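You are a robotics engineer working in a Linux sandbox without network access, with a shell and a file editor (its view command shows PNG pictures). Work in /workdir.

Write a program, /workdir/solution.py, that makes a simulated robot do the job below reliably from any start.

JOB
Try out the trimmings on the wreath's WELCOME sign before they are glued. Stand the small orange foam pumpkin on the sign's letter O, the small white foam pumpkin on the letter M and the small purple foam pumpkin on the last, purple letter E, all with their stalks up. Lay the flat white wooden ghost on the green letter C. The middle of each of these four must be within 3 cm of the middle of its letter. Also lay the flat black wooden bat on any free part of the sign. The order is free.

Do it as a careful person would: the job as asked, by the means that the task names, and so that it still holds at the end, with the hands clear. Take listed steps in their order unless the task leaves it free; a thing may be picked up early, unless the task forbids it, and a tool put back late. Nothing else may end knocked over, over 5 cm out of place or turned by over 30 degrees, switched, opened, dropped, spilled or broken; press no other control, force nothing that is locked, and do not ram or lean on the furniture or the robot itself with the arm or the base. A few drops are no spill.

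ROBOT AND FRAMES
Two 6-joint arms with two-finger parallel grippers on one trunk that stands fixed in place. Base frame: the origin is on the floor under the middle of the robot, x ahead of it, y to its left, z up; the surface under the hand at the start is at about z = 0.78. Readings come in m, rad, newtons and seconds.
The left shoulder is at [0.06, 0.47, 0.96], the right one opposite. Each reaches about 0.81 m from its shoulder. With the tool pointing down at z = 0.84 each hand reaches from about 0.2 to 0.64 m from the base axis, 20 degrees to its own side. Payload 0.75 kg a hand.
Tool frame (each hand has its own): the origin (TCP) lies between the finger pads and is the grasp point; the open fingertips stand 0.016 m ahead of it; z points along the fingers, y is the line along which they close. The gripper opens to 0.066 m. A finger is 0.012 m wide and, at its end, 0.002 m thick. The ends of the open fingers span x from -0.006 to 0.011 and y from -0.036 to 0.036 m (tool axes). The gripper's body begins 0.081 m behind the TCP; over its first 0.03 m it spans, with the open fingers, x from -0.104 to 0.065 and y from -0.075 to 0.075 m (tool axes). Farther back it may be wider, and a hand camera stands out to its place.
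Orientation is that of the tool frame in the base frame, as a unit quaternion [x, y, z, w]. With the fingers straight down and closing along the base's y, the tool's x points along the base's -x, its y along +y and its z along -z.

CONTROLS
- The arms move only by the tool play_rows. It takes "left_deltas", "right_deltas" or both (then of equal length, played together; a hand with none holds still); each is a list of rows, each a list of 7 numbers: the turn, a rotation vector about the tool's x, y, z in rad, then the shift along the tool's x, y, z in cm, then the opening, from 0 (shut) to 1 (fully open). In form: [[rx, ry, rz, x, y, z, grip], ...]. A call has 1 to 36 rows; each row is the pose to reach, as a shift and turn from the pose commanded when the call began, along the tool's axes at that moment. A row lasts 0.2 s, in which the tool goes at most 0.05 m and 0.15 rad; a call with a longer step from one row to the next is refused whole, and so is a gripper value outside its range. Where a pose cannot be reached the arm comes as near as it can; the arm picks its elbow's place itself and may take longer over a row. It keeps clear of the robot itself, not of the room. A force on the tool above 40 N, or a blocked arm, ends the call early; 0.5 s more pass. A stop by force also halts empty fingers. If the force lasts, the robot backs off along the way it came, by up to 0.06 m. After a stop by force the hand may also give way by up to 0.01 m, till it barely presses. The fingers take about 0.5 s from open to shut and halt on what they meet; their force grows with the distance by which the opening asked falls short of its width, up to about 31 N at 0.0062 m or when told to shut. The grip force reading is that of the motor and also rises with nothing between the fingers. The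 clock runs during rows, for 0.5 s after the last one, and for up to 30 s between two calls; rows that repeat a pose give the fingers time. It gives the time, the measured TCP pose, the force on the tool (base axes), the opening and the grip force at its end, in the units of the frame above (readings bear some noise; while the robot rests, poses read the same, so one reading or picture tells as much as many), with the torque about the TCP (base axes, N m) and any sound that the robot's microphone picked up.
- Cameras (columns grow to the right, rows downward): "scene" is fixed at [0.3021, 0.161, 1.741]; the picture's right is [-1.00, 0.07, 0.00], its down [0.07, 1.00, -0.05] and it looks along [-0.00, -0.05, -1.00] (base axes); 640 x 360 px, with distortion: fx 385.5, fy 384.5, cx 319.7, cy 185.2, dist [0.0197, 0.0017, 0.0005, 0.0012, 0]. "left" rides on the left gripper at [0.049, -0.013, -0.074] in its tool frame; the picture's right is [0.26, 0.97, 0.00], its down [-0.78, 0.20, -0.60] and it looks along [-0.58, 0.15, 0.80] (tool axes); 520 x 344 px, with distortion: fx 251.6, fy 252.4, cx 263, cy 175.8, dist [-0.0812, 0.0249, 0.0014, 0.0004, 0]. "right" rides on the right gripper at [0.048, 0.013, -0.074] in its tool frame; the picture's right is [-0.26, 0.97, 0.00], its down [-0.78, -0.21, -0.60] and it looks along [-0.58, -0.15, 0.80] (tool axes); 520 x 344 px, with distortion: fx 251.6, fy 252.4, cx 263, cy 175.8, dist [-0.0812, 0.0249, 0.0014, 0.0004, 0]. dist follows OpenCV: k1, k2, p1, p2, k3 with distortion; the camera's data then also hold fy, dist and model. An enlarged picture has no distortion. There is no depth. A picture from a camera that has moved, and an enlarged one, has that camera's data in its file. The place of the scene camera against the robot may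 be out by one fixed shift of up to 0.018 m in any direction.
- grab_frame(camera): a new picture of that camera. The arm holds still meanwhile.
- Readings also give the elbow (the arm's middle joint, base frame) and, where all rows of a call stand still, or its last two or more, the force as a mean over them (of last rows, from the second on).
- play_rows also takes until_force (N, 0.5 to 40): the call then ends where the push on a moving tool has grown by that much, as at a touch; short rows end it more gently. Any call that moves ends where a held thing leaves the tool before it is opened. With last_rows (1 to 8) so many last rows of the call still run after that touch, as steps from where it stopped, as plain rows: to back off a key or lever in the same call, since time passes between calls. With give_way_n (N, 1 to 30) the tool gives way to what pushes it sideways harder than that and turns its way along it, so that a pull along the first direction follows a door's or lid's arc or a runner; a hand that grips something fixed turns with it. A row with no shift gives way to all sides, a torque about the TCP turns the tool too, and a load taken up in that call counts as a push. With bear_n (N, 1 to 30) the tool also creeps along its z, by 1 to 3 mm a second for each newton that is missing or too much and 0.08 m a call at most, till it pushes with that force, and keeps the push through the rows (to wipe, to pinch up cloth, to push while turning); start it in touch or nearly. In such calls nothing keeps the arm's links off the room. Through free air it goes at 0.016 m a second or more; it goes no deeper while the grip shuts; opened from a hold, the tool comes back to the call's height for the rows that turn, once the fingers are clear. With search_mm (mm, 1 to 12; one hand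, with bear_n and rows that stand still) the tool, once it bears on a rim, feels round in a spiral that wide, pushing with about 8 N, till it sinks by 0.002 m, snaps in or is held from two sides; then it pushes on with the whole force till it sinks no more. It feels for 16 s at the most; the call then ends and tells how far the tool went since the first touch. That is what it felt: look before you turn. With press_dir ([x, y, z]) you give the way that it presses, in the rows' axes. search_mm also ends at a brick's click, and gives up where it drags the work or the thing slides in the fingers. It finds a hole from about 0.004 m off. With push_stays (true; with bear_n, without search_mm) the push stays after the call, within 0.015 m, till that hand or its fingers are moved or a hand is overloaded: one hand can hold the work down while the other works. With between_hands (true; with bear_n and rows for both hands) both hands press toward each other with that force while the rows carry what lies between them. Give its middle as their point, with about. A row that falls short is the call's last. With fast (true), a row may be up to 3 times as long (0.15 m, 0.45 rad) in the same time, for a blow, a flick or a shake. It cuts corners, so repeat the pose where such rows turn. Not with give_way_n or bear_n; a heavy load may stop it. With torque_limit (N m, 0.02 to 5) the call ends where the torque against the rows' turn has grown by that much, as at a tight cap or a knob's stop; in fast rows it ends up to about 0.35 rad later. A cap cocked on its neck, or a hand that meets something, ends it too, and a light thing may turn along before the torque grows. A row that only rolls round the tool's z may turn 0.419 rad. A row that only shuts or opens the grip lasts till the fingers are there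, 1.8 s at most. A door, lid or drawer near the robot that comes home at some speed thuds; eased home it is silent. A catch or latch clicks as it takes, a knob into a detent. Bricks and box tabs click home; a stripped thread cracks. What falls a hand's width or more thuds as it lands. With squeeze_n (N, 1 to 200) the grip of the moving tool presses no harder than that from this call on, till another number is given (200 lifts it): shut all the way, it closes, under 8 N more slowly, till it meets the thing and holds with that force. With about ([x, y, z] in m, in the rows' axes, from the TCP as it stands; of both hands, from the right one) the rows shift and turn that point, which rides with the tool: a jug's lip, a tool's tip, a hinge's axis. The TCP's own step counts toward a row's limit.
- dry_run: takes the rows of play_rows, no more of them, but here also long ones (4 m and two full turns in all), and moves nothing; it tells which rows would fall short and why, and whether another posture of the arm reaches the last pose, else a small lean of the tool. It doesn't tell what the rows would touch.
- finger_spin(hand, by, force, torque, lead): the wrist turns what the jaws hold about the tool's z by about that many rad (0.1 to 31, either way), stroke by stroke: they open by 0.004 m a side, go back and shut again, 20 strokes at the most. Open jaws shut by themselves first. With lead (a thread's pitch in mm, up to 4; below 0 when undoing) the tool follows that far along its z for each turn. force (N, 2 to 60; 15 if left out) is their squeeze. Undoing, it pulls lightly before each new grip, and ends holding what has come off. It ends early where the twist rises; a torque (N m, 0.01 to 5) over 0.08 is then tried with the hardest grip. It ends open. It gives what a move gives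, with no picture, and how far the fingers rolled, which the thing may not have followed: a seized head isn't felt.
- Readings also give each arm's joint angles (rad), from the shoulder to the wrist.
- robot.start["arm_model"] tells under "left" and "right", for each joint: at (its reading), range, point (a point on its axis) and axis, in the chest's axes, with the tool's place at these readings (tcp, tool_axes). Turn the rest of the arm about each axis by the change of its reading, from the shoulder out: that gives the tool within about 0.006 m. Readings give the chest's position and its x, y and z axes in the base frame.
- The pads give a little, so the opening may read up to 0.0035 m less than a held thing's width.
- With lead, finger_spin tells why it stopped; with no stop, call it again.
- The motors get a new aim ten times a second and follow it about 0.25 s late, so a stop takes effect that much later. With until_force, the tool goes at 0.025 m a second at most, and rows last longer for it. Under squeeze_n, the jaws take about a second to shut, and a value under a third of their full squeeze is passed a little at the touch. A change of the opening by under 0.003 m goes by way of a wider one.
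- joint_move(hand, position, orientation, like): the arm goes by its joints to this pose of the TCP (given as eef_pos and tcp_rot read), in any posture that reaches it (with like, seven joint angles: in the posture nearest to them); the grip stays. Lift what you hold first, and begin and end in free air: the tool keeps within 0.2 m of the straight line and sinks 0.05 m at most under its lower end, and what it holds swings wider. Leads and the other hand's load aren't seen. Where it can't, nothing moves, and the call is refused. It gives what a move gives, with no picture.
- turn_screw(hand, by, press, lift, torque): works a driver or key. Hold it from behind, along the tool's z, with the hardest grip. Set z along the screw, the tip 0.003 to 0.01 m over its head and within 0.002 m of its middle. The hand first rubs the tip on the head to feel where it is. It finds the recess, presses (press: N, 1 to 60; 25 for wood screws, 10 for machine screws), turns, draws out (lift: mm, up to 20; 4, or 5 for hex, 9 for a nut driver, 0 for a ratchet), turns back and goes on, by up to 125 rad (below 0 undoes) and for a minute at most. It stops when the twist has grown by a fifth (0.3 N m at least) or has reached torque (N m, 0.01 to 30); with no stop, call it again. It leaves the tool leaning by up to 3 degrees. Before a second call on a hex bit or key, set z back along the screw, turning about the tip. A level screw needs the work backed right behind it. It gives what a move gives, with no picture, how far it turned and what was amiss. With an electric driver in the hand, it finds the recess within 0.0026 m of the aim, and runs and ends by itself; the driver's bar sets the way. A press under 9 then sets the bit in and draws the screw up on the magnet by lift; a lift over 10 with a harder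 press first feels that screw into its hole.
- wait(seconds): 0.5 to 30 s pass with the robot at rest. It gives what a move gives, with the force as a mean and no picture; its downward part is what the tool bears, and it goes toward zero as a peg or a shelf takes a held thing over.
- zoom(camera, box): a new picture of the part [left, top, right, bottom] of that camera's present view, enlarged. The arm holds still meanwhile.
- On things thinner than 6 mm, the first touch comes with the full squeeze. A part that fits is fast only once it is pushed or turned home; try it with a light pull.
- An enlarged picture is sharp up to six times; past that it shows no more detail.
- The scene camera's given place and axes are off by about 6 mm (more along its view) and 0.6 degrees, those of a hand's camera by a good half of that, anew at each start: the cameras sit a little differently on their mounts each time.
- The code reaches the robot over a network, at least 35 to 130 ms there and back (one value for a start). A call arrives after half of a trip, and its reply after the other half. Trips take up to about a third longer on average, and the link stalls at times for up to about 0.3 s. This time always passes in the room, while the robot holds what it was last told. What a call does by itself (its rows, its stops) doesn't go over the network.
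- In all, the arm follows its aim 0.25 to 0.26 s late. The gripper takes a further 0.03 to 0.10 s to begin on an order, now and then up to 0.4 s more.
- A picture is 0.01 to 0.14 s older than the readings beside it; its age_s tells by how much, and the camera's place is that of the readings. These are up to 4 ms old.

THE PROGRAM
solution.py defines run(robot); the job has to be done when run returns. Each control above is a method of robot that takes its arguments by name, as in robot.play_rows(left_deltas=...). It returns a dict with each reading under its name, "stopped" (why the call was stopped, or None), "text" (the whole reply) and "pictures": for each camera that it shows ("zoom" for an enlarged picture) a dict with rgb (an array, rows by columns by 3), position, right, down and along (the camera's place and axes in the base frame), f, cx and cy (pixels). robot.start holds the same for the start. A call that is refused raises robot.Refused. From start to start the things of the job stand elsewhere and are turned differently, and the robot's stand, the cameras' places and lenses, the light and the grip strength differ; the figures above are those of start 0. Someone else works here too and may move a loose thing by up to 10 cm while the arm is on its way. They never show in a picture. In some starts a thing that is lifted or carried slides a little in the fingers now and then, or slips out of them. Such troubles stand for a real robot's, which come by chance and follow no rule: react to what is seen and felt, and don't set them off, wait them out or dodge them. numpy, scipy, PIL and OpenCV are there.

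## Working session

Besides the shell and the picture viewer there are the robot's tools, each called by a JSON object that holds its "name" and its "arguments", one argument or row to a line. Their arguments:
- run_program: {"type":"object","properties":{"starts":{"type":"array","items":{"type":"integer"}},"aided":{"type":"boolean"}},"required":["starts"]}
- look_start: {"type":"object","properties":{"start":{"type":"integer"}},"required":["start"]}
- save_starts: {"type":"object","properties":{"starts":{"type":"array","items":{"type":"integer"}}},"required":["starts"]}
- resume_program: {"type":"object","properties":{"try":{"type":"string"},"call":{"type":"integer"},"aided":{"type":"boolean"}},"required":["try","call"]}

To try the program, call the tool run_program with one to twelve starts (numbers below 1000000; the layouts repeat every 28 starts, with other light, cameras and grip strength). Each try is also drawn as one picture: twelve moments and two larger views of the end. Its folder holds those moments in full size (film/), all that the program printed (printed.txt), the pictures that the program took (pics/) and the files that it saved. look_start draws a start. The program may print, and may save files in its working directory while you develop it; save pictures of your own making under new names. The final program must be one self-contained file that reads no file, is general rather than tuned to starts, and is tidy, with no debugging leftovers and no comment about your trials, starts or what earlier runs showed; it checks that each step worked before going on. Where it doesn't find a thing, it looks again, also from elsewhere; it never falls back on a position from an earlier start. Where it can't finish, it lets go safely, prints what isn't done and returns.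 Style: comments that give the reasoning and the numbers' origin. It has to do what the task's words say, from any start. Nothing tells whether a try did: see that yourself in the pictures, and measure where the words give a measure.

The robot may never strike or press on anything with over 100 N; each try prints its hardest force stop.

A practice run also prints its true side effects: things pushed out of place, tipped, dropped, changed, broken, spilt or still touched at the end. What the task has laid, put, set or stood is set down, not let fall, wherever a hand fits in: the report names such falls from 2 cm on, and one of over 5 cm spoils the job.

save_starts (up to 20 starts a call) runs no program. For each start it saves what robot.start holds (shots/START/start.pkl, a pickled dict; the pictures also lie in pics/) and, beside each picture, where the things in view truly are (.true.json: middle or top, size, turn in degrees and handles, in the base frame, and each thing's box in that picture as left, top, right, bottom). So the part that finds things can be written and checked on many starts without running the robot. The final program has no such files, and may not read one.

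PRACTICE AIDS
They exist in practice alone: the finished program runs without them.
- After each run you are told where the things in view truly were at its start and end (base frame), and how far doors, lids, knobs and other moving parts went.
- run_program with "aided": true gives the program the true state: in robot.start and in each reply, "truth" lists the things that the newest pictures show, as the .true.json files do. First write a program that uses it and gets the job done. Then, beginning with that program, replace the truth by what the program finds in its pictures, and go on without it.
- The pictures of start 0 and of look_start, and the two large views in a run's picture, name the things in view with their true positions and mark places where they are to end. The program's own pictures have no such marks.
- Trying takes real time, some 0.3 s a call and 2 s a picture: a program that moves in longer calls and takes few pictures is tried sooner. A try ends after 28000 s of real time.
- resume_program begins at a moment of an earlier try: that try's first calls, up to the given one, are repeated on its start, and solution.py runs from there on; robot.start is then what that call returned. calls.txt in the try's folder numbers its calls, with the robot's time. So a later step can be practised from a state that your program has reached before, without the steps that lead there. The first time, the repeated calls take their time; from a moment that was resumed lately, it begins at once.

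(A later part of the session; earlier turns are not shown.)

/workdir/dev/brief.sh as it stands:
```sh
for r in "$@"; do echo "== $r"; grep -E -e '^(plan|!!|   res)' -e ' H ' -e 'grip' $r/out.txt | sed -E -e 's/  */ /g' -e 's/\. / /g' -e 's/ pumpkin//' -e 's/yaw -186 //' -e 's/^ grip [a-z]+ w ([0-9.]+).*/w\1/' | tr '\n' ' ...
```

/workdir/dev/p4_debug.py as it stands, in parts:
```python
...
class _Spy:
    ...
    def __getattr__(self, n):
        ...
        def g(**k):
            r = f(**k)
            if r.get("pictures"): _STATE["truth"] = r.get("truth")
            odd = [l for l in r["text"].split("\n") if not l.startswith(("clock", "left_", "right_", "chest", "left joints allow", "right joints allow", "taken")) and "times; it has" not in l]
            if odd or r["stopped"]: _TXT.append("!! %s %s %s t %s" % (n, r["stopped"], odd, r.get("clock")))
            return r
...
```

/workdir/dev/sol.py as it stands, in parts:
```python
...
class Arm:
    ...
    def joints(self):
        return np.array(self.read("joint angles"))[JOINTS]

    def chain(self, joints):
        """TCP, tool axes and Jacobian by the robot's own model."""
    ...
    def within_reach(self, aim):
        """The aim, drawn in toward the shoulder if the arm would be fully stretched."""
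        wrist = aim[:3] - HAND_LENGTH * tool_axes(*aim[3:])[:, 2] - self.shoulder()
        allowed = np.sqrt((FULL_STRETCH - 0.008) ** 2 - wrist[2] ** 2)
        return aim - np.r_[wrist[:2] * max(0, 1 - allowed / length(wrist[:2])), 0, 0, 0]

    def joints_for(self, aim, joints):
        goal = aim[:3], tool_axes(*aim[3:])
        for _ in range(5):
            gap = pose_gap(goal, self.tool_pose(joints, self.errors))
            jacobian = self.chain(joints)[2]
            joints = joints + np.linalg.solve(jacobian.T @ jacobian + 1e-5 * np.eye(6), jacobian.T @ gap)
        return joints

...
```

```bash
cd /workdir; bash dev/brief.sh runs/009_start3 runs/009_start16 | cut -c1-900; cat runs/009_start3/printed.txt
```

```text
== runs/009_start3
 res [0.5 0.5 0.7 0.5] tips [-0 0 0.3 -0.2]  res [0.6 0.7 1.1 1 ] tips [ 0 -0.1 -0.3 0 ] 
plan ghost cost 0.3 left [292.8 277.1 796 8.4 0 ] relay False  find#12 H ghost [272 274.] yaw 98 score 0.96/0.48 0.0 !! play_rows stopped in row 1 (left hand): the force on the tool passed its limit at 40 N (the readings are from after the stop); the commanded pose is now the measured one ['stops so far: 1, the hardest at 40 N', 'stopped in row 1 (left hand): the force on the tool passed its limit at 40 N (the readings are from after the stop); the commanded pose is now the measured one'] t 98.2 !! play_rows None ['stops so far: 1, the hardest at 40 N'] t 99.8 !! play_rows None ['stops so far: 1, the hardest at 40 N'] t 102.2 !! joint_move None ['stops so far: 1, the hardest at 40 N'] t 103.1 !! play_rows None ['stops so far: 1, the hardest at 40 N'] t 107.7 
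plan ghost cost 0.3 left [292.7 277.6 796 10 0 ] relay False !! play_rows None ['stops so far: 1, the hardest at 40 N'] t 119.7  find#19 H ghost [272.8 274 ] yaw 100 score 0.90/0.47 0.0 !! play_rows None ['stops so far: 1, the hardest at 40 N'] t 122.2 !! play_rows None ['stops so far: 1, the hardest at 40 N'] t 124.0 !! play_rows stopped in row 1 (left hand): the force on the tool passed its limit at 40 N (the readings are from after the stop); the commanded pose is now the measured one ['stops so far: 2, the hardest at 40 N', 'stopped in row 1 (left hand): the force on the tool passed its limit at 40 N (the readings are from after the stop); the commanded pose is now the measured one'] t 124.9 !! play_rows None ['stops so far: 2, the hardest at 40 N'] t 126.3 !! play_rows None ['stops so far: 2, the hardest at 40 N'] t 128.7 !! joint_move None ['stops so far: 2, the hardest at 40 N'] t
plan ghost cost 0.3 left [292.7 277.6 796 10 0 ] relay False !! play_rows None ['stops so far: 2, the hardest at 40 N'] t 146.1  find#26 H ghost [272 274.] yaw 100 score 0.96/0.47 0.0 !! play_rows None ['stops so far: 2, the hardest at 40 N'] t 148.9 !! play_rows None ['stops so far: 2, the hardest at 40 N'] t 150.7 !! play_rows stopped in row 1 (left hand): the force on the tool passed its limit at 40 N (the readings are from after the stop); the commanded pose is now the measured one ['stops so far: 3, the hardest at 40 N', 'stopped in row 1 (left hand): the force on the tool passed its limit at 40 N (the readings are from after the stop); the commanded pose is now the measured one'] t 151.5 !! play_rows None ['stops so far: 3, the hardest at 40 N'] t 153.1 !! play_rows None ['stops so far: 3, the hardest at 40 N'] t 155.6 !! joint_move None ['stops so far: 3, the hardest at 40 N'] t 1
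plan ghost cost 0.3 left [291.5 274.8 796 10 0 ] relay False !! play_rows None ['stops so far: 3, the hardest at 40 N'] t 173.3  find#33 H ghost [270 272.] yaw 100 score 0.96/0.48 0.0 !! play_rows None ['stops so far: 3, the hardest at 40 N'] t 175.9 !! play_rows None ['stops so far: 3, the hardest at 40 N'] t 177.3 !! play_rows None ['stops so far: 3, the hardest at 40 N'] t 179.1 !! play_rows None ['stops so far: 3, the hardest at 40 N'] t 180.7 w41.2 !! play_rows None ['stops so far: 3, the hardest at 40 N'] t 185.2 w40.9 !! play_rows None ['stops so far: 3, the hardest at 40 N'] t 190.8 !! play_rows None ['stops so far: 3, the hardest at 40 N'] t 192.4 w53.8 !! play_rows None ['stops so far: 3, the hardest at 40 N'] t 195.0 !! play_rows None ['stops so far: 3, the hardest at 40 N'] t 197.0 !! play_rows None ['stops so far: 3, the hardest at 40 N'] t 203.1 
plan purple cost 4.5 right [ 398.8 -337.4 803 20 0 ] relay True !! play_rows None ['stops so far: 3, the hardest at 40 N'] t 214.6 !! play_rows None ['stops so far: 3, the hardest at 40 N'] t 216.1  find#41 H purple [ 396 -336.4] score 1.05/0.00 [0.88, 0.89, 0.36] !! play_rows None ['stops so far: 3, the hardest at 40 N'] t 218.3 !! play_rows None ['stops so far: 3, the hardest at 40 N'] t 220.5 !! play_rows None ['stops so far: 3, the hardest at 40 N'] t 222.7 w49.2 !! play_rows None ['stops so far: 3, the hardest at 40 N'] t 228.3 !! play_rows None ['stops so far: 3, the hardest at 40 N'] t 229.7 !! play_rows None ['stops so far: 3, the hardest at 40 N'] t 231.1 w49.2 !! play_rows None ['stops so far: 3, the hardest at 40 N'] t 236.6 !! play_rows None ['stops so far: 3, the hardest at 40 N'] t 239.0 w66.0 !! play_rows None ['stops so far: 3, the hardest at 40 N'] t 241.5 !! play_rows N
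plan purple cost 0.1 left [390.3 3.4 807 -60 0 ] relay False !! play_rows None ['stops so far: 3, the hardest at 40 N'] t 263.1  find#49 H purple [389.2 3.6] score 1.09/0.00 [0.84, 0.92, 0.63] !! play_rows None ['stops so far: 3, the hardest at 40 N'] t 265.3 !! play_rows None ['stops so far: 3, the hardest at 40 N'] t 267.3 !! play_rows None ['stops so far: 3, the hardest at 40 N'] t 269.5 w49.2 !! play_rows None ['stops so far: 3, the hardest at 40 N'] t 274.4 w47.4 !! play_rows None ['stops so far: 3, the hardest at 40 N'] t 279.9 !! play_rows None ['stops so far: 3, the hardest at 40 N'] t 281.5 w66.0 !! play_rows None ['stops so far: 3, the hardest at 40 N'] t 284.0 !! play_rows None ['stops so far: 3, the hardest at 40 N'] t 285.9 !! play_rows None ['stops so far: 3, the hardest at 40 N'] t 290.5 
plan white cost 1.9 left [ 234.3 -112.4 803.8 -140 25 ] relay False !! play_rows None ['stops so far: 3, the hardest at 40 N'] t 304.4  find#57 H white [ 231.6 -114 ] score 0.87/0.13 [0.77, 0.91, 0.2] !! play_rows None ['stops so far: 3, the hardest at 40 N'] t 306.6 !! play_rows None ['stops so far: 3, the hardest at 40 N'] t 308.9 !! play_rows None ['stops so far: 3, the hardest at 40 N'] t 311.4 w48.3 !! play_rows None ['stops so far: 3, the hardest at 40 N'] t 317.3 w47.6 !! play_rows None ['stops so far: 3, the hardest at 40 N'] t 322.7 !! play_rows None ['stops so far: 3, the hardest at 40 N'] t 324.1 w65.5 !! play_rows None ['stops so far: 3, the hardest at 40 N'] t 326.6 !! play_rows None ['stops so far: 3, the hardest at 40 N'] t 328.4 !! play_rows None ['stops so far: 3, the hardest at 40 N'] t 334.3 
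plan orange cost 1.3 left [ 228.6 105.5 803 -170 0 ] relay False !! play_rows None ['stops so far: 3, the hardest at 40 N'] t 348.6 !! play_rows None ['stops so far: 3, the hardest at 40 N'] t 350.2  find#65 H orange [231.6 104.8] score 1.11/0.00 [0.86, 0.95, 0.75] !! play_rows None ['stops so far: 3, the hardest at 40 N'] t 352.4 !! play_rows None ['stops so far: 3, the hardest at 40 N'] t 354.5 !! play_rows None ['stops so far: 3, the hardest at 40 N'] t 356.5 w48.3 !! play_rows None ['stops so far: 3, the hardest at 40 N'] t 362.4 w47.6 !! play_rows None ['stops so far: 3, the hardest at 40 N'] t 367.7 !! play_rows None ['stops so far: 3, the hardest at 40 N'] t 369.3 w66.0 !! play_rows None ['stops so far: 3, the hardest at 40 N'] t 371.8 !! play_rows None ['stops so far: 3, the hardest at 40 N'] t 373.6 !! play_rows None ['stops so far: 3, the hardest at 40 N'] t 379.1 
plan bat cost 0.4 left [323.9 401 796 15.2 0 ] relay False !! play_rows None ['stops so far: 3, the hardest at 40 N'] t 390.6  find#73 H bat [319.2 400.8] yaw 15 score 0.94/0.42 0.0 !! play_rows None ['stops so far: 3, the hardest at 40 N'] t 393.1 !! play_rows None ['stops so far: 3, the hardest at 40 N'] t 394.9 !! play_rows stopped in row 1 (left hand): the force on the tool passed its limit at 40 N (the readings are from after the stop); the commanded pose is now the measured one ['stops so far: 4, the hardest at 40 N', 'stopped in row 1 (left hand): the force on the tool passed its limit at 40 N (the readings are from after the stop); the commanded pose is now the measured one'] t 395.7 !! play_rows None ['stops so far: 4, the hardest at 40 N'] t 397.3 !! play_rows None ['stops so far: 4, the hardest at 40 N'] t 399.8 !! joint_move None ['stops so far: 4, the hardest at 40 N'] t 400
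plan bat cost 0.4 left [323.9 401.4 796 15.2 0 ] relay False !! play_rows None ['stops so far: 4, the hardest at 40 N'] t 416.3  find#80 H bat [319.2 401.6] yaw 15 score 0.94/0.42 0.0 !! play_rows None ['stops so far: 4, the hardest at 40 N'] t 418.8 !! play_rows None ['stops so far: 4, the hardest at 40 N'] t 420.7 !! play_rows None ['stops so far: 4, the hardest at 40 N'] t 422.3 w35.0 !! play_rows None ['stops so far: 4, the hardest at 40 N'] t 429.1 !! play_rows None ['stops so far: 4, the hardest at 40 N'] t 430.5 w34.7 !! play_rows None ['stops so far: 4, the hardest at 40 N'] t 436.7 !! play_rows None ['stops so far: 4, the hardest at 40 N'] t 438.3 w48.5 !! play_rows None ['stops so far: 4, the hardest at 40 N'] t 440.8 !! play_rows None ['stops so far: 4, the hardest at 40 N'] t 442.8 !! play_rows None ['stops so far: 4, the hardest at 40 N'] t 449.3 
== runs/009_start16
 res [0.3 0.5 0.9 0.8] tips [ 0 -0 -0.2 -0.1]  res [0.4 0.6 0.7 0.3] tips [ 0.1 0.1 -0.2 -0 ] 
plan ghost cost 0.9 left [442.4 112.1 797.9 0.4 20 ] relay False  find#12 H ghost [428 110.] yaw 89 score 0.96/0.46 0.0 w39.7 !! play_rows stopped in row 4 (left hand): the held thing left the tool; the commanded pose is now the measured one ['stopped in row 4 (left hand): the held thing left the tool; the commanded pose is now the measured one'] t 104.5 w53.9 
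plan ghost cost 0.9 left [444.6 105.1 797.9 -9.2 20 ] relay False  find#19 H ghost [430.4 105.2] yaw 81 score 0.91/0.44 0.0 w40.3 !! play_rows stopped in row 5 (left hand): the held thing left the tool; the commanded pose is now the measured one ['stopped in row 5 (left hand): the held thing left the tool; the commanded pose is now the measured one'] t 144.6 w53.6 
plan ghost cost 0.8 left [444.6 101.5 797.9 -10.8 20 ] relay False  find#26 H ghost [429.2 102.8] yaw 79 score 0.88/0.43 0.0 w39.4 !! play_rows stopped in row 5 (left hand): the held thing left the tool; the commanded pose is now the measured one ['stopped in row 5 (left hand): the held thing left the tool; the commanded pose is now the measured one'] t 184.8 w53.3 
plan ghost cost 0.9 left [445.5 106.7 797.9 -7.6 20 ] relay False  find#33 H ghost [430.8 106.8] yaw 82 score 0.96/0.40 0.0 w40.0 !! play_rows stopped in row 5 (left hand): the held thing left the tool; the commanded pose is now the measured one ['stopped in row 5 (left hand): the held thing left the tool; the commanded pose is now the measured one'] t 221.7 w53.9 
plan ghost cost 0.8 left [446.6 103.1 797.9 -10.8 20 ] relay False  find#40 H ghost [431.2 104 ] yaw 79 score 0.96/0.42 0.0 w39.1 !! play_rows stopped in row 5 (left hand): the held thing left the tool; the commanded pose is now the measured one ['stopped in row 5 (left hand): the held thing left the tool; the commanded pose is now the measured one'] t 263.0 w53.9 
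plan ghost cost 0.8 left [448 100.2 797.9 -14 20 ] relay False  find#47 H ghost [433.2 102 ] yaw 76 score 0.88/0.37 0.0 w39.7 !! play_rows stopped in row 4 (left hand): the held thing left the tool; the commanded pose is now the measured one ['stopped in row 4 (left hand): the held thing left the tool; the commanded pose is now the measured one'] t 303.3 w53.6 
plan ghost cost 0.8 left [450.6 100.3 797.9 -10.8 20 ] relay False  find#54 H ghost [435.2 102.4] yaw 78 score 0.91/0.39 0.0 w39.4 !! play_rows stopped in row 4 (left hand): the held thing left the tool; the commanded pose is now the measured one ['stopped in row 4 (left hand): the held thing left the tool; the commanded pose is now the measured one'] t 342.8 w53.9 
plan purple cost 0.2 right [ 414.5 -390.8 803.2 10 5 ] relay False  find#61 H purple [ 415.2 -391.6] score 0.98/0.00 [0.86, 0.9, 0.25] w48.0 w48.0 w66.0 
plan white cost 0.7 right [ 345.8 -106 803.6 50 15 ] relay False  find#69 H white [ 349.2 -102.8] score 1.04/0.00 [0.79, 0.84, 0.66]  find#70 H white [ 349.2 -105.2] score 0.99/0.00 [0.74, 0.82, 0.75] w47.4 w47.4 w66.0 
plan orange cost 1.0 left [339.6 136.3 803.8 -50 25 ] relay False  find#78 H orange [336.4 135.6] score 0.87/0.15 [0.62, 0.92, 1.0] w47.1 w47.1 w66.0 
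plan bat cost 0.9 left [439.8 396.7 796 75.2 0 ] relay False  find#86 H bat [438 391.6] yaw -106 score 0.94/0.48 0.0 w35.0 w35.0 w49.0 
ghost: stopped in row 1 (left hand): the force on the tool passed its limit at 40 N (the readings are from after the stop); the commanded pose is now the measured one
ghost: stopped in row 1 (left hand): the force on the tool passed its limit at 40 N (the readings are from after the stop); the commanded pose is now the measured one
ghost: stopped in row 1 (left hand): the force on the tool passed its limit at 40 N (the readings are from after the stop); the commanded pose is now the measured one
bat: stopped in row 1 (left hand): the force on the tool passed its limit at 40 N (the readings are from after the stop); the commanded pose is now the measured one
All five trimmings are in their places.
```

```bash
cd /workdir; grep -n -B7 -A3 '^!!' runs/009_start3/out.txt | cut -c1-330 | head -70
```

```text
35-  find#10 S orange pumpkin [231.6 106. ] yaw -186 score 1.14/0.00 [0.89, 0.88, 0.7]
36-  find#11 S bat [320. 400.] yaw 15 score 0.94/0.45 0.0
37-plan ghost cost 0.3 left [292.8 277.1 796.    8.4   0. ] relay False
38-    move l [293. 277. 866.   8.   0.] err [-0.9 -1.7  0.9  0.1  0.4] lead [ -5.   0.   1.   5.   0. -12.] F [0.8, -1.1, 7.8] t 92.6
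39-  find#12 H ghost [272. 274.] yaw 98 score 0.96/0.48 0.0
40-    move l [293. 277. 808.   8.   0.] err [-0.2 -0.   0.6  0.5  0. ] lead [-3.  3. -0.  4. -0. -8.] F [2.0, -2.9, 7.2] t 95.3
41-    move l [293. 277. 793.   8.   0.] err [ 0.9 -0.3  3.3  0.2  0.1] lead [ -2.  12.   3.   6. -10. -13.] F [2.9, -3.6, 25.5] t 97.3
42:!! play_rows stopped in row 1 (left hand): the force on the tool passed its limit at 40 N (the readings are from after the stop); the commanded pose is now the measured one ['stops so far: 1, the hardest at 40 N', 'stopped in row 1 (left hand): the force on the tool passed its limit at 40 N (the readings are from after the st
43:!! play_rows None ['stops so far: 1, the hardest at 40 N'] t 99.8
44:!! play_rows None ['stops so far: 1, the hardest at 40 N'] t 102.2
45-    move l [294. 276. 930.   8.   0.] err [ 2.   2.6  2.2 -0.9  0.6] lead [  6. -20. -10.   1.  -0.  11.] F [0.3, 0.5, -10.7] t 102.2
46:!! joint_move None ['stops so far: 1, the hardest at 40 N'] t 103.1
47:!! play_rows None ['stops so far: 1, the hardest at 40 N'] t 107.7
48-    move l [ 220.  700. 1000.   45.    0.] err [ 2.5 -2.2 -1.5 -0.9  0.1] lead [ -2.   4. -16.  -1.   6.  -0.] F [-7.6, -11.5, -7.2] t 107.7
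49-  find#13 S sign [401.8  94.4] yaw 89 score 0.67/0.00 0.0
50-  find#14 S ghost [272. 274.] yaw 100 score 0.95/0.42 0.0
51-  find#15 S purple pumpkin [ 395.2 -338.4] yaw -186 score 1.15/0.00 [0.9, 0.92, 0.52]
52-  find#16 S white pumpkin [ 234.8 -112. ] yaw -186 score 1.10/0.72 [0.85, 0.97, 0.7]
53-  find#17 S orange pumpkin [231.6 106. ] yaw -186 score 1.14/0.00 [0.89, 0.88, 0.69]
54-  find#18 S bat [320. 400.] yaw 15 score 0.94/0.44 0.0
55-plan ghost cost 0.3 left [292.7 277.6 796.   10.    0. ] relay False
56:!! play_rows None ['stops so far: 1, the hardest at 40 N'] t 119.7
57-    move l [293. 278. 866.  10.   0.] err [1.7 1.7 0.4 0.9 0. ] lead [ 2.  3.  2.  4. -3. -0.] F [2.7, -1.8, 7.9] t 119.7
58-  find#19 H ghost [272.8 274. ] yaw 100 score 0.90/0.47 0.0
59:!! play_rows None ['stops so far: 1, the hardest at 40 N'] t 122.2
60-    move l [293. 278. 808.  10.   0.] err [-0.3  0.5  0.2 -0.3 -0.3] lead [  4.   2.   4.   0. -10.   2.] F [4.0, -1.9, 6.8] t 122.2
61:!! play_rows None ['stops so far: 1, the hardest at 40 N'] t 124.0
62-    move l [293. 278. 793.  10.   0.] err [ 0.1 -0.8  3.6 -0.2  0.2] lead [  1.  14.   4.   6. -18.  -2.] F [-1.7, 1.8, 24.3] t 124.0
63:!! play_rows stopped in row 1 (left hand): the force on the tool passed its limit at 40 N (the readings are from after the stop); the commanded pose is now the measured one ['stops so far: 2, the hardest at 40 N', 'stopped in row 1 (left hand): the force on the tool passed its limit at 40 N (the readings are from after the st
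64:!! play_rows None ['stops so far: 2, the hardest at 40 N'] t 126.3
65:!! play_rows None ['stops so far: 2, the hardest at 40 N'] t 128.7
66-    move l [294. 277. 930.  10.   0.] err [-0.6  0.6 -0.7 -0.4 -0. ] lead [  6. -18. -16.   1.   5.  11.] F [1.0, -0.2, -11.7] t 128.7
67:!! joint_move None ['stops so far: 2, the hardest at 40 N'] t 129.6
68:!! play_rows None ['stops so far: 2, the hardest at 40 N'] t 134.2
69-    move l [ 220.  700. 1000.   45.    0.] err [ 2.1 -1.5 -0.9  0.  -0. ] lead [ -2.   1. -18.   1.   8.   2.] F [-6.0, -10.6, -6.3] t 134.2
70-  find#20 S sign [401.8  94.4] yaw 89 score 0.67/0.00 0.0
71-  find#21 S ghost [272. 274.] yaw 100 score 0.95/0.42 0.0
72-  find#22 S purple pumpkin [ 396.  -337.6] yaw -186 score 1.15/0.00 [0.9, 0.92, 0.55]
73-  find#23 S white pumpkin [ 234.8 -111.2] yaw -186 score 1.10/0.73 [0.85, 0.97, 0.76]
74-  find#24 S orange pumpkin [231.6 106. ] yaw -186 score 1.14/0.00 [0.89, 0.88, 0.7]
75-  find#25 S bat [320. 400.] yaw 15 score 0.94/0.45 0.0
76-plan ghost cost 0.3 left [292.7 277.6 796.   10.    0. ] relay False
77:!! play_rows None ['stops so far: 2, the hardest at 40 N'] t 146.1
78-    move l [293. 278. 866.  10.   0.] err [ 0.3 -0.7 -0.8 -0.1  0.2] lead [ 4.  2.  1.  2. -0. -0.] F [2.4, -1.3, 7.2] t 146.1
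79-  find#26 H ghost [272. 274.] yaw 100 score 0.96/0.47 0.0
80:!! play_rows None ['stops so far: 2, the hardest at 40 N'] t 148.9
81-    move l [293. 278. 808.  10.   0.] err [-1.7 -0.1 -0.9  0.3  0.1] lead [-1.  1. -4.  4.  4. -2.] F [0.7, 0.5, 7.2] t 148.9
82:!! play_rows None ['stops so far: 2, the hardest at 40 N'] t 150.7
83-    move l [293. 278. 793.  10.   0.] err [-1.3 -2.4  3.6 -0.7  0.1] lead [-4. 12. -1.  7. -8. -3.] F [-3.1, 0.3, 25.1] t 150.7
84:!! play_rows stopped in row 1 (left hand): the force on the tool passed its limit at 40 N (the readings are from after the stop); the commanded pose is now the measured one ['stops so far: 3, the hardest at 40 N', 'stopped in row 1 (left hand): the force on the tool passed its limit at 40 N (the readings are from after the st
85:!! play_rows None ['stops so far: 3, the hardest at 40 N'] t 153.1
86:!! play_rows None ['stops so far: 3, the hardest at 40 N'] t 155.6
87-    move l [292. 275. 930.  10.   0.] err [-1.1 -2.3  0.2 -0.7 -0. ] lead [ -3. -21. -11.   5.   1.  -1.] F [1.0, 0.8, -10.9] t 155.6
88:!! joint_move None ['stops so far: 3, the hardest at 40 N'] t 156.5
89:!! play_rows None ['stops so far: 3, the hardest at 40 N'] t 161.2
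90-    move l [ 220.  700. 1000.   45.    0.] err [ 0.9 -0.8 -1.5 -0.1  0.1] lead [ -2.   0. -16.  -2.   6.   4.] F [-6.6, -11.3, -6.8] t 161.2
91-  find#27 S sign [401.8  94.4] yaw 89 score 0.67/0.00 0.0
92-  find#28 S ghost [270.8 271.2] yaw 100 score 0.95/0.42 0.0
93-  find#29 S purple pumpkin [ 396.  -338.4] yaw -186 score 1.15/0.00 [0.9, 0.92, 0.53]
94-  find#30 S white pumpkin [ 234.8 -111.2] yaw -186 score 1.10/0.72 [0.85, 0.97, 0.75]
95-  find#31 S orange pumpkin [231.6 106. ] yaw -186 score 1.14/0.00 [0.89, 0.88, 0.69]
96-  find#32 S bat [320. 400.] yaw 15 score 0.94/0.44 0.0
97-plan ghost cost 0.3 left [291.5 274.8 796.   10.    0. ] relay False
98:!! play_rows None ['stops so far: 3, the hardest at 40 N'] t 173.3
99-    move l [291. 275. 866.  10.   0.] err [-0.8 -0.7 -0.6  0.1 -0.3] lead [-3. -3.  0. -0. -2. -4.] F [-1.6, -0.9, 6.7] t 173.3
100-  find#33 H ghost [270. 272.] yaw 100 score 0.96/0.48 0.0
101:!! play_rows None ['stops so far: 3, the hardest at 40 N'] t 175.9
102-    move l [291. 276. 808.  10.   0.] err [ 2.5 -0.7  1.1  0.1  0.2] lead [-1. -4.  7.  3. -5. -3.] F [1.7, -2.5, 6.9] t 175.9
103:!! play_rows None ['stops so far: 3, the hardest at 40 N'] t 177.3
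104-    move l [291. 276. 808.  10.   0.] err [-0.5 -0.5 -0.2  0.3 -0.3] lead [-2. -5.  7. -3. -6.  1.] F [2.8, -3.4, 3.5] t 177.3
```

```bash
cd /workdir; sed -n 1,60p runs/009_start3/calls.txt | cut -c1-200 | tail -25; sed -n 104,116p runs/009_start3/out.txt | cut -c1-200; grep -v '^!! [a-z_]* None' runs/009_start16/out.txt | sed -n 37,52p | cut -c1-200
```

```text
36 81.5 s zoom
37 92.6 s play_rows
38 92.7 s grab_frame
39 95.3 s play_rows
40 97.3 s play_rows
41 98.2 s play_rows
42 99.8 s play_rows
43 102.2 s play_rows
44 103.1 s joint_move
45 107.7 s play_rows
46 107.8 s grab_frame
47 107.9 s zoom
48 108.0 s zoom
49 108.2 s zoom
50 108.3 s zoom
51 108.4 s zoom
52 108.5 s zoom
53 119.7 s play_rows
54 119.8 s grab_frame
55 122.2 s play_rows
56 124.0 s play_rows
57 124.9 s play_rows
58 126.3 s play_rows
59 128.7 s play_rows
60 129.6 s joint_move
    move l [291. 276. 808.  10.   0.] err [-0.5 -0.5 -0.2  0.3 -0.3] lead [-2. -5.  7. -3. -6.  1.] F [2.8, -3.4, 3.5] t 177.3
!! play_rows None ['stops so far: 3, the hardest at 40 N'] t 179.1
    move l [291. 276. 793.  10.   0.] err [-0.3 -0.3  3.7  0.3 -0.1] lead [ -1.   7.   8.  -3. -17.  -2.] F [2.1, -2.9, 23.1] t 179.1
!! play_rows None ['stops so far: 3, the hardest at 40 N'] t 180.7
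  grip ghost w 41.2 f 21.5 off [-0.9  1.4  0.3] t 180.7
!! play_rows None ['stops so far: 3, the hardest at 40 N'] t 185.2
    move l [417.  81. 824. -40.   0.] err [ 0.8  1.4 -1.6  0.8 -0. ] lead [  1.  -5. -16.   3.   6. -11.] F [-15.8, 18.9, 0.8] t 185.2
  grip ghost w 40.9 f 21.7 off [ 0.8  1.4 22.7] t 185.2
  find#34 S sign [401.8  93.8] yaw 89 score 0.52/0.00 0.0
!! play_rows None ['stops so far: 3, the hardest at 40 N'] t 190.8
    move l [418.  82. 801. -39.  -0.] err [-1.6  0.2 -1.2 -0.7  0. ] lead [-1. -3. -2.  2.  1. -0.] F [5.2, -5.0, 8.7] t 190.8
!! play_rows None ['stops so far: 3, the hardest at 40 N'] t 192.4
  grip ghost w 53.8 f 0.0 off [0. 0. 0.] t 192.4
  find#10 S orange pumpkin [340.  136.8] yaw -186 score 1.13/-0.00 [0.88, 0.92, 0.86]
  find#11 S bat [438.8 392.8] yaw -105 score 0.94/0.37 0.0
plan ghost cost 0.9 left [442.4 112.1 797.9   0.4  20. ] relay False
    move l [418. 112. 864.   0.  20.] err [-2.5 -1.2  6.  -0.1  0.1] lead [-1. -4.  6. -7. -9.  8.] F [1.2, -2.8, 6.3] t 94.0
    move l [418. 112. 864.   0.  20.] err [ 2.5 -4.4  2.9  0.1  0.7] lead [ -3.  -5. -13.  -3.  -3.  -1.] F [-10.5, 11.0, 2.6] t 95.3
    move l [418. 112. 864.   0.  20.] err [-1.8  1.5 -3.  -0.3 -0.2] lead [ -3. -43.  -5.  -0.   4.  -1.] F [12.3, -16.3, -3.5] t 96.7
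  find#12 H ghost [428. 110.] yaw 89 score 0.96/0.46 0.0
    move l [440. 110. 809.  -1.  20.] err [0.  0.2 1.2 0.4 0. ] lead [-5. -6. -7.  1. -9. -9.] F [-9.7, 11.4, 4.6] t 99.1
    move l [444. 110. 795.  -1.  20.] err [-0.6 -0.2  3.5  0.1 -0.2] lead [ -5.   2.  -8.  -8. -14.  -3.] F [-11.3, 12.1, 10.3] t 101.1
  grip ghost w 39.7 f 17.9 off [ 1.6 -3.1  1.9] t 103.0
!! play_rows stopped in row 4 (left hand): the held thing left the tool; the commanded pose is now the measured one ['stopped in row 4 (left hand): the held thing left the tool; the commanded pose is 
    move l [446. 108. 801.  -1.  21.] err [ 3.5 -1.2  4.8 -0.1  0.5] lead [ 0.  3. -8. -2.  3.  6.] F [-3.1, 3.9, 4.7] t 106.1
  grip ghost w 53.9 f 0.0 off [0. 0. 0.] t 107.9
    move l [450. 107. 875.  -1.  21.] err [ 0.2  3.  -2.2  0.  -0.2] lead [  2. -44. -12.   2.  10.  -6.] F [-0.7, 1.0, -9.7] t 110.3
    move l [451. 110. 930.  -1.  21.] err [-1.5  0.4  1.2 -0.3  0.1] lead [  1. -36. -21.   3.  13.  -5.] F [0.3, -0.2, -9.2] t 113.4
    move l [ 220.  700. 1000.   45.    0.] err [-0.3  1.7  5.2  0.   0.3] lead [ 3. -3. -5. -3. -0.  4.] F [-4.9, -10.7, -6.9] t 120.1
```

```bash
cd /workdir; grep -v '^!! [a-z_]* None' runs/009_start14/out.txt | grep -v ' S ' | grep -A9 'plan bat' | cut -c1-190 | head -50; ls runs/009_start16/pics | head -80 | tr '\n' ' '
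```

```text
plan bat cost 0.4 left [251.6 379.5 796.  -25.6   0. ] relay False
    move l [252. 379. 866. -26.   0.] err [ 0.9 -1.4  2.5 -0.1  0.6] lead [ 0.  0.  2. -2. -4.  4.] F [2.5, 1.2, 8.5] t 482.8
  find#100 H bat [247.2 382.4] yaw 154 score 0.84/0.40 0.0
    move l [251. 381. 808. -26.   0.] err [-0.1 -1.1 -0.4 -0.2  0. ] lead [-5. -2.  3. -3. -3. -3.] F [2.4, -2.2, 8.6] t 485.7
    move l [251. 381. 793. -26.   0.] err [ 1.2 -1.   1.2 -0.3  0.1] lead [-6.  0.  8. -5. -7.  2.] F [0.2, -1.6, 19.8] t 487.5
    move l [251. 381. 790. -26.   0.] err [ 1.5 -0.7  3.9 -0.3  0.3] lead [ -4.  13.   7.  -5. -17.  11.] F [-1.1, -0.8, 38.8] t 489.1
!! play_rows stopped in row 1 (left hand): the force on the tool passed its limit at 45 N (the readings are from after the stop); the commanded pose is now the measured one ['stops so far: 1
    move l [252. 380. 930. -26.   0.] err [1.4 0.8 6.8 0.5 1.5] lead [  5. -15. -13.  -8.   5.   6.] F [-1.4, -1.0, -10.2] t 493.7
    move l [ 220.  700. 1000.   45.    0.] err [-1.4 -0.7  0.1 -0.8 -0.4] lead [  1.  -2. -13.   2.  -2.   4.] F [-6.7, -9.7, -5.5] t 498.8
plan bat cost 0.4 left [251.6 379.5 796.  -25.6   0. ] relay False
    move l [252. 379. 866. -26.   0.] err [-0.4  0.8  1.   0.4  0.1] lead [-1.  4.  1.  3. -6. -5.] F [2.8, 1.3, 7.7] t 509.9
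  find#107 H bat [246.4 382.4] yaw 154 score 0.86/0.45 0.0
    move l [250. 381. 808. -26.   0.] err [ 0.1 -1.3 -0.1 -0.3  0.3] lead [ 1.  4. -0.  2.  0. -2.] F [2.8, -0.3, 8.5] t 512.4
    move l [250. 381. 793. -26.   0.] err [ 0.7 -1.4  1.2 -0.3  0.1] lead [-5.  7.  4.  7. -5. -7.] F [2.8, -2.7, 17.0] t 514.2
    move l [250. 381. 790. -26.   0.] err [ 0.3 -1.4  3.9 -0.5  0.1] lead [ -5.  20.   4.   5. -17.  -2.] F [-1.4, 0.5, 36.1] t 515.8
!! play_rows stopped in row 1 (left hand): the force on the tool passed its limit at 40 N (the readings are from after the stop); the commanded pose is now the measured one ['stops so far: 2
    move l [251. 379. 930. -26.   0.] err [-0.6 -0.6  0.2 -0.5  0.4] lead [ -3.  -9. -17. -10.  10.   2.] F [-0.2, -0.1, -9.9] t 520.6
    move l [ 220.  700. 1000.   45.    0.] err [-1.9 -0.7 -0.9 -0.4 -0.8] lead [ -1.   1. -17.  -2.   1.   3.] F [-6.2, -10.2, -6.2] t 525.6
plan bat cost 0.4 left [251.6 379.5 796.  -25.6   0. ] relay False
    move l [252. 379. 866. -26.   0.] err [ 0.2  0.2  0.1  0.4 -0.4] lead [-4. -1.  5.  5. -8. -7.] F [1.0, -0.4, 7.8] t 537.1
  find#114 H bat [246.4 382.4] yaw 154 score 0.86/0.42 0.0
    move l [250. 381. 808. -26.   0.] err [-0.4 -1.4 -0.1  0.2 -0. ] lead [-3. -2.  7.  0. -9. -5.] F [2.2, -3.3, 8.2] t 539.5
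    move l [250. 381. 793. -26.   0.] err [-0.4  0.5  1.3 -0.3  0.1] lead [ -6.   6.   4.  -2. -11.  -8.] F [-0.4, -2.0, 13.9] t 541.3
    move l [250. 381. 790. -26.   0.] err [ 0.7 -0.1  4.3 -0.7  0.5] lead [ -6.  18.   6.   8. -20.  -3.] F [-1.8, 2.3, 37.6] t 542.9
!! play_rows stopped in row 1 (left hand): the force on the tool passed its limit at 41 N (the readings are from after the stop); the commanded pose is now the measured one ['stops so far: 3
    move l [250. 381. 930. -26.   1.] err [ 1.4  1.6 -0.2  0.1 -0.2] lead [  1. -14. -14.  -4.   8.  -5.] F [1.2, 0.6, -10.4] t 547.6
    move l [ 220.  700. 1000.   45.    0.] err [-2.4 -0.6  0.1 -0.3 -0.2] lead [  4.   1. -17.  -2.   3.   9.] F [-6.7, -10.3, -7.6] t 552.7
plan bat cost 0.4 left [251.6 379.5 796.  -25.6   0. ] relay False
    move l [252. 379. 866. -26.   0.] err [ 0.4  0.9 -0.1 -0.3  0.2] lead [ 0. -0.  4.  4. -5. -5.] F [2.3, 0.3, 7.4] t 564.1
  find#121 H bat [247.2 382.4] yaw 154 score 0.85/0.39 0.0
    move l [251. 381. 808. -26.   0.] err [ 0.4  0.   0.3 -0.1  0. ] lead [-0.  0.  5. -4. -6.  4.] F [2.4, -1.8, 7.5] t 566.6
    move l [251. 381. 793. -26.   0.] err [ 0.3  0.3  1.2  0.3 -0. ] lead [  3.   5.   7.   1. -13.   4.] F [1.2, 1.7, 18.2] t 568.4
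!! play_rows stopped in row 5 (left hand): the force on the tool passed its limit at 45 N (the readings are from after the stop); the commanded pose is now the measured one ['stops so far: 4
    move l [251. 381. 930. -25.   0.] err [-0.  -0.4  0.4 -0.3  0.1] lead [ -2. -12. -14.  -3.   8.  -3.] F [1.4, 0.5, -9.8] t 574.2
    move l [ 220.  700. 1000.   45.    0.] err [-1.  -2.4  0.  -0.4 -0.3] lead [ -7.   6. -19.   2.   3.  -3.] F [-5.8, -8.3, -5.8] t 579.3
plan bat cost 0.4 left [251.6 379.5 796.  -25.6   0. ] relay False
    move l [252. 379. 866. -26.   0.] err [ 0.4  1.9 -0.8  0.3 -0. ] lead [ 6. -1.  3. -2. -3.  7.] F [2.2, 0.0, 7.2] t 591.0
  find#128 H bat [247.2 382.4] yaw 154 score 0.87/0.46 0.0
    move l [251. 381. 808. -26.   0.] err [ 0.9 -0.2  0.9  0.2 -0.1] lead [  7.  -0.   8.  -2. -10.   4.] F [3.0, -0.5, 7.7] t 593.9
    move l [251. 381. 793. -26.   0.] err [ 0.3 -0.6  1.2 -0.5  0.1] lead [  5.   4.   9.  -1. -15.   4.] F [1.7, 0.6, 21.7] t 595.8
    move l [251. 381. 790. -26.   0.] err [ 0.2 -1.   3.9 -0.8  0.2] lead [  3.  17.   9.  -1. -25.  13.] F [1.7, 5.3, 39.1] t 597.4
!! play_rows stopped in row 1 (left hand): the force on the tool passed its limit at 46 N (the readings are from after the stop); the commanded pose is now the measured one ['stops so far: 5
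    move l [250. 380. 930. -26.   0.] err [ 0.9 -0.1  0.1 -0.4 -0.3] lead [  5. -19.  -8.   3.   4.   7.] F [1.3, 0.0, -10.3] t 602.0
    move l [ 220.  700. 1000.   45.    0.] err [ 0.5 -2.7 -0.7 -0.6 -0.4] lead [ -7.   0. -11.   1.  -1.   2.] F [-5.8, -10.3, -6.0] t 607.1
plan bat cost 0.7 left [250.4 377.1 796.  -25.6   0. ] relay False
    move l [250. 377. 866. -26.   0.] err [-1.9 -1.2 -1.3  0.4  0.1] lead [-3.  1.  1.  1. -3. -7.] F [2.6, -0.5, 8.3] t 618.4
  find#135 H bat [244.8 379.6] yaw 154 score 0.88/0.40 0.0
    move l [248. 378. 808. -26.   0.] err [ 0.5 -0.7 -0.1 -0.1  0.1] lead [ 0. -1.  3. -3. -2.  4.] F [1.8, -2.7, 9.1] t 621.1
    move l [248. 378. 793. -26.   0.] err [ 0.5 -0.4  1.7 -0.9  0.2] lead [ 2.  7.  3. -7. -5. 14.] F [2.8, -2.1, 8.2] t 622.9
    move l [248. 378. 790. -26.   0.] err [ 0.4 -0.1  4.  -0.7  0.3] lead [  2.  18.   3.  -5. -15.  10.] F [0.8, 2.0, 32.2] t 624.5
000_left.json 000_left.png 000_right.json 000_right.png 000_scene.json 000_scene.png 007_scene.json 007_scene.png 008_zoom.json 008_zoom.png 009_zoom.json 009_zoom.png 010_zoom.json 010_zoom.png 011_zoom.json 011_zoom.png 014_left.json 014_left.png 016_left.json 016_left.png 019_left.json 019_left.png 021_left.json 021_left.png 028_right.json 028_right.png 030_right.json 030_right.png 033_right.json 033_right.png 035_right.json 035_right.png 040_scene.json 040_scene.png 041_zoom.json 041_zoom.png 042_zoom.json 042_zoom.png 043_zoom.json 043_zoom.png 044_zoom.json 044_zoom.png 049_left.json 049_left.png 054_left.json 054_left.png 059_left.json 059_left.png 067_scene.json 067_scene.png 068_zoom.json 068_zoom.png 069_zoom.json 069_zoom.png 070_zoom.json 070_zoom.png 071_zoom.json 071_zoom.png 075_left.json 075_left.png 082_left.json 082_left.png 086_left.json 086_left.png 094_scene.json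 094_scene.png 095_zoom.json 095_zoom.png 096_zoom.json 096_zoom.png 097_zoom.json 097_zoom.png 098_zoom.json 098_zoom.png 101_left.json 101_left.png 109_left.json 109_left.png 113_left.json 113_left.png 
```

```bash
cd /workdir; python3 -c "
import cv2,numpy as np
d='runs/009_start16/pics/'
ims=[cv2.resize(cv2.imread(d+n+'_left.png'),None,fx=1.5,fy=1.5,interpolation=cv2.INTER_CUBIC) for n in ('049','054','059','082')]
cv2.imwrite('m.png',np.vstack([np.hstack(ims[:2]),np.hstack(ims[2:])]))"
```

```text
(no output)
```

View /workdir/m.png

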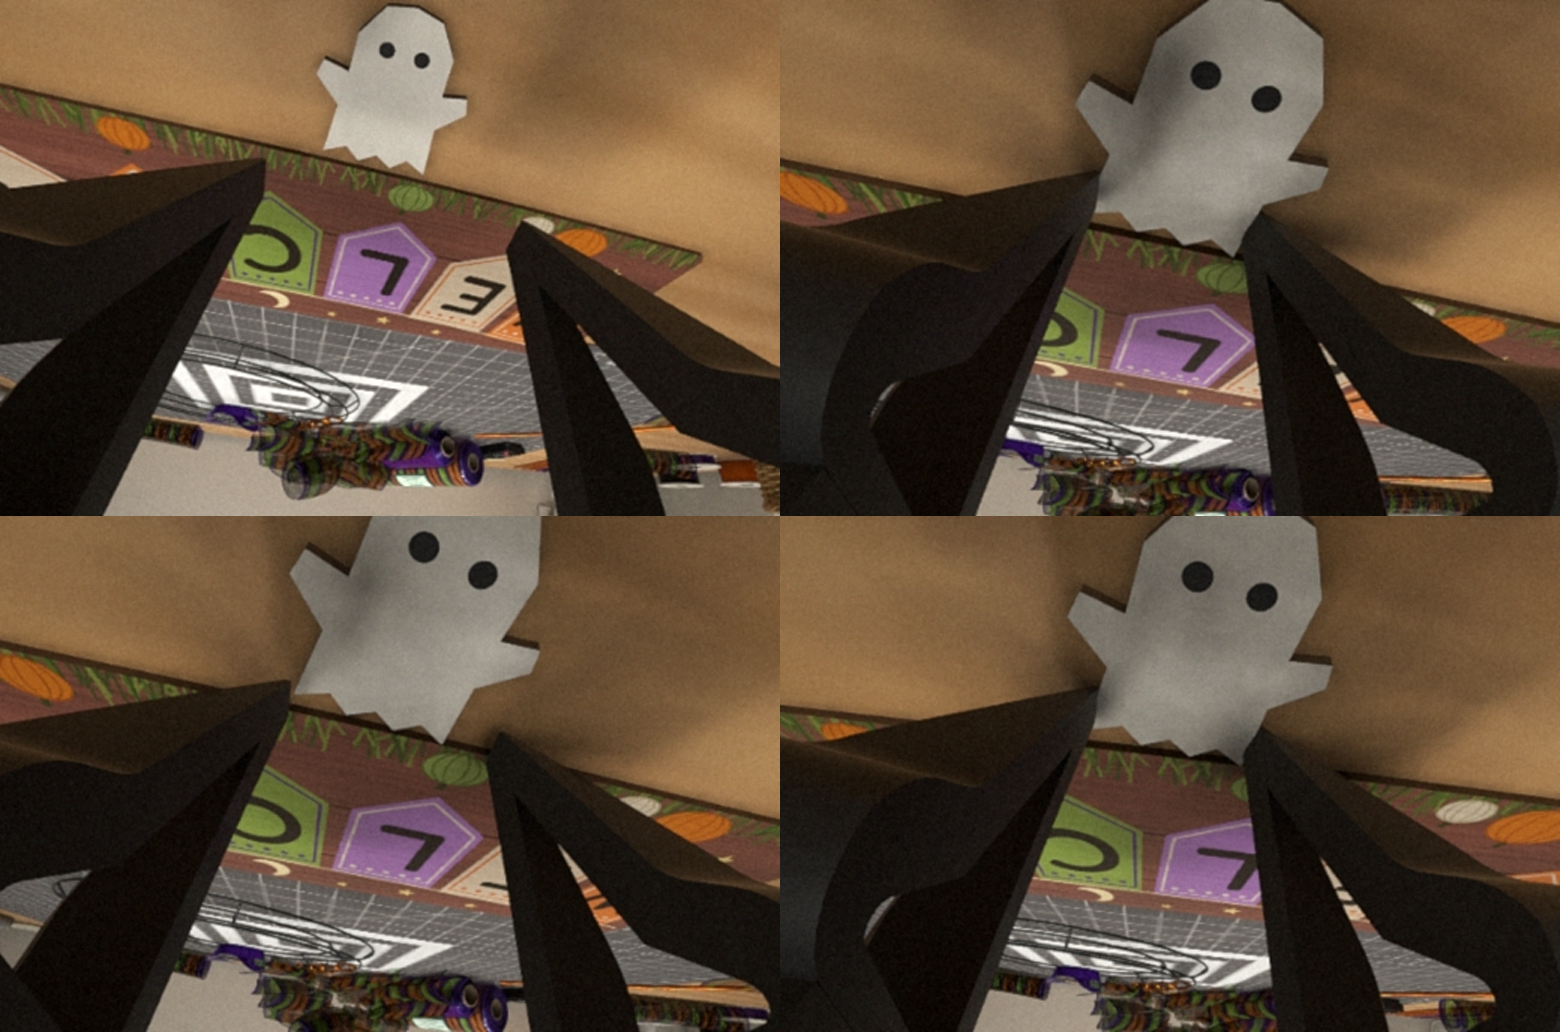

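```bash
cd /workdir; cat > dev/gains.py <<'EOF'
import sys,re,pickle,glob,numpy as np
sys.path.insert(0,'dev')
import sol as S
from scipy.optimize import least_squares
class R: pass
for d in sorted(glob.glob('runs/009*')):
    k=int(d.split('start')[1]); r=R(); r.start=pickle.load(open(f'shots/{k}/start.pkl','rb'))
    arms={s[0]:S.Arm(r,s) for s in ('left','right')}
    A=[];b=[]
    nums=lambda s:np.array([float(x) for x in re.findall(r'-?\d+\.?\d*',s)])
    for l in open(d+'/out.txt'):
        if l.startswith('cal'):
            arms[l[4]].errors=nums(l[l.index('['):])/1000
        m=re.match(r'\s+move (\w) (\[.*?\]) err (\[.*?\]) lead (\[.*?\]) F (\[.*?\])',l)
        if not m: continue
        a=arms[m[1]]; u=np.array([1000]*3+[1/S.DEG]*2)
        aim=a.within_reach(nums(m[2])/u)+nums(m[3])/u
        q=a.joints(); a0=a.aim()
        for t in np.linspace(0,1,12): q=a.joints_for(a.within_reach(a0+(aim-a0)*t),q)
        J=a.chain(q)[2]
        if np.linalg.svd(J)[1][-1]<0.05: continue
        A.append((np.linalg.inv(J.T)*(nums(m[4])/1000))[:3]); b.append(nums(m[5]))
    A=np.vstack(A); b=np.concatenate(b)
    f=least_squares(lambda x:A@x-b,np.ones(6)*50,loss='soft_l1')
    print(d,len(b)//3,f.x,np.std(f.fun),np.std(b))
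EOF
python3 dev/gains.py
```

```text
runs/009_start14 104 [ -18.4  -82.4  -94.4    7.1 -195.8  -13.9] 5.252323623825976 8.130563127345576
runs/009_start16 110 [-12.4 -30.1 -95.8  23.4  92.6  -1.9] 5.97599286061613 7.215398949596381
runs/009_start21 70 [  16.4  -38.4 -123.3 -608.9  -47.   -24.6] 6.536558140694378 7.605170636360716
runs/009_start3 82 [ -40.7  -82.8 -144.6   74.6   10.3   -3.1] 6.705377469599486 8.801053339815464
```

```bash
cd /workdir; sed -i 's/"left joints allow", /"stops so far", "left joints allow", /' dev/p4_debug.py; sed -i 's|_TXT.append("!! %s %s %s t %s" % (n, r\["stopped"\], odd, r.get("clock")))|_TXT.append("!! %s t %s" % ([o.split("(the readings")[0].split("; the commanded")[0] for o in odd], r.get("clock")))|' dev/p4_debug.py; grep -n '"!!' dev/p4_debug.py; grep -v '^!! [a-z_]* None' runs/009_start21/out.txt | grep -v ' S ' | grep -A8 'plan ghost' | cut -c1-170 | head -70
```

```text
39:            if odd or r["stopped"]: _TXT.append("!! %s t %s" % ([o.split("(the readings")[0].split("; the commanded")[0] for o in odd], r.get("clock")))
plan ghost cost 1.9 left [ 218.3  213.   797.7 -174.    15. ] relay False
    move l [ 236.  215.  865. -174.   15.] err [ 1.4  0.7  0.8  0.2 -0.1] lead [ 6. -2.  0.  1. -3.  1.] F [1.5, -1.4, 7.9] t 95.0
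  find#12 H ghost [234.8 214.8] yaw -84 score 0.68/0.37 0.0
    move l [ 221.  213.  809. -174.   15.] err [-0.1 -1.   0.1 -0.1 -0.3] lead [ 2. -0.  0.  5.  1. -3.] F [2.4, -1.0, 6.0] t 97.7
    move l [ 218.  213.  795. -174.   15.] err [ 0.9 -0.1  3.4  0.1  0.1] lead [  5.   8.   4.   5. -11.  -4.] F [4.0, -0.7, 20.0] t 99.4
  grip ghost w 40.1 f 19.0 off [1.  1.  0.3] t 101.8
!! play_rows stopped in row 4 (left hand): the held thing left the tool; the commanded pose is now the measured one ['stopped in row 4 (left hand): the held thing left th
    move l [ 222.  212.  799. -173.   14.] err [-2.2  1.4  1.2 -0.1  0.5] lead [ 2.  4. -3.  0. -9.  0.] F [-2.0, 7.0, 18.6] t 105.1
  grip ghost w 53.8 f 0.1 off [0. 0. 0.] t 107.7
--
plan ghost cost 1.9 left [ 217.1  217.   797.7 -174.    15. ] relay False
    move l [ 235.  219.  865. -174.   15.] err [-0.2  0.3  1.1  0.3  0.1] lead [  1.   0.   4.   7.  -7. -12.] F [2.0, -1.4, 6.7] t 139.6
  find#19 H ghost [232.8 218.8] yaw -82 score 0.66/0.33 0.0
    move l [ 219.  217.  809. -172.   15.] err [-0.1 -0.5 -0.6 -0.5  0.2] lead [ 1. -4.  6.  4. -8. -0.] F [1.8, -2.1, 6.3] t 142.4
    move l [ 216.  217.  795. -172.   15.] err [1.  0.1 3.3 0.1 0.1] lead [  4.   5.   9.   6. -19.  -3.] F [4.2, -0.4, 22.6] t 144.2
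  grip ghost w 40.3 f 17.6 off [0.5 1.1 0.2] t 146.4
!! play_rows stopped in row 4 (left hand): the held thing left the tool; the commanded pose is now the measured one ['stopped in row 4 (left hand): the held thing left th
    move l [ 219.  216.  799. -171.   15.] err [ 0.1 -0.6  1.6  0.3 -0.4] lead [-1.  6.  0.  2.  1. -3.] F [2.3, -0.7, 13.5] t 149.8
  grip ghost w 53.8 f 0.1 off [0. 0. 0.] t 152.5
--
plan ghost cost 2.1 left [ 213.   225.2  797.7 -177.2   15. ] relay False
    move l [ 231.  226.  865. -177.   15.] err [-0.3  1.4 -0.6  0.5  0.1] lead [ 0. -2.  2.  4. -7. -5.] F [-0.1, 0.1, 6.1] t 184.2
  find#26 H ghost [227.6 226.8] yaw -86 score 0.64/0.32 0.0
    move l [ 231.  227.  930. -177.   15.] err [-0.9  0.8  0.9  0.1  0. ] lead [ -1. -29. -12.   1.   3.   3.] F [-0.1, -1.2, -9.3] t 188.4
    move l [ 220.  700. 1000.   45.    0.] err [ 0.3 -1.8  0.4 -0.5  0.1] lead [ -3.   4. -16.  -0.   3.  -0.] F [-3.8, -7.8, -3.3] t 197.9
plan ghost cost 2.1 left [ 213.   225.2  797.7 -177.2   15. ] relay False
    move l [ 231.  226.  865. -177.   15.] err [ 2.3 -0.6 -0.1  0.2 -0.3] lead [ 4. -3.  3.  3. -0. -2.] F [1.6, -0.4, 6.5] t 214.0
  find#33 H ghost [228. 226.] yaw -86 score 0.63/0.35 0.0
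    move l [ 233.  225.  930. -177.   15.] err [-0.4 -1.2 -1.3 -0.1  0.1] lead [  1. -33. -11.   0.   6.   4.] F [-0.4, -1.6, -9.3] t 217.8
    move l [ 220.  700. 1000.   45.    0.] err [-0.  -1.3  0.7 -0.3  0. ] lead [ -0.   1. -12.  -2.   3.   2.] F [-5.5, -9.0, -4.7] t 227.2
plan ghost cost 2.1 left [ 213.   225.2  797.7 -177.2   15. ] relay False
    move l [ 231.  226.  865. -177.   15.] err [0.  1.4 0.8 0.2 0. ] lead [ 4.  1.  0.  4. -3. -5.] F [1.2, 0.0, 6.2] t 243.2
  find#40 H ghost [227.6 226. ] yaw -86 score 0.65/0.32 0.0
    move l [ 214.  225.  809. -176.   15.] err [ 0.7 -0.7  0.3 -0.3 -0.2] lead [ 3.  2.  1.  5. -0. -1.] F [2.4, -1.8, 6.3] t 245.8
    move l [ 211.  225.  795. -176.   15.] err [ 0.3  0.   3.6 -0.2  0. ] lead [  5.  13.   3.   7. -11.   0.] F [4.0, 0.0, 22.4] t 247.6
  grip ghost w 40.0 f 18.8 off [-1.   1.2 -0. ] t 250.2
    move l [464.  33. 873. -60.  15.] err [-1.9  1.9 -6.3 -0.1 -0.9] lead [  4.  -7. -14.  -2.  -0.   6.] F [-15.4, 17.2, -0.9] t 256.4
    move l [464.  33. 873. -60.  15.] err [-0.6 -0.2 -3.  -0.2 -0.5] lead [  2. -42.  -6.  -1.  -7.   7.] F [4.7, -4.9, -3.7] t 257.8
  grip ghost w 39.8 f 17.6 off [-0.6 -0.2 68. ] t 257.8
```

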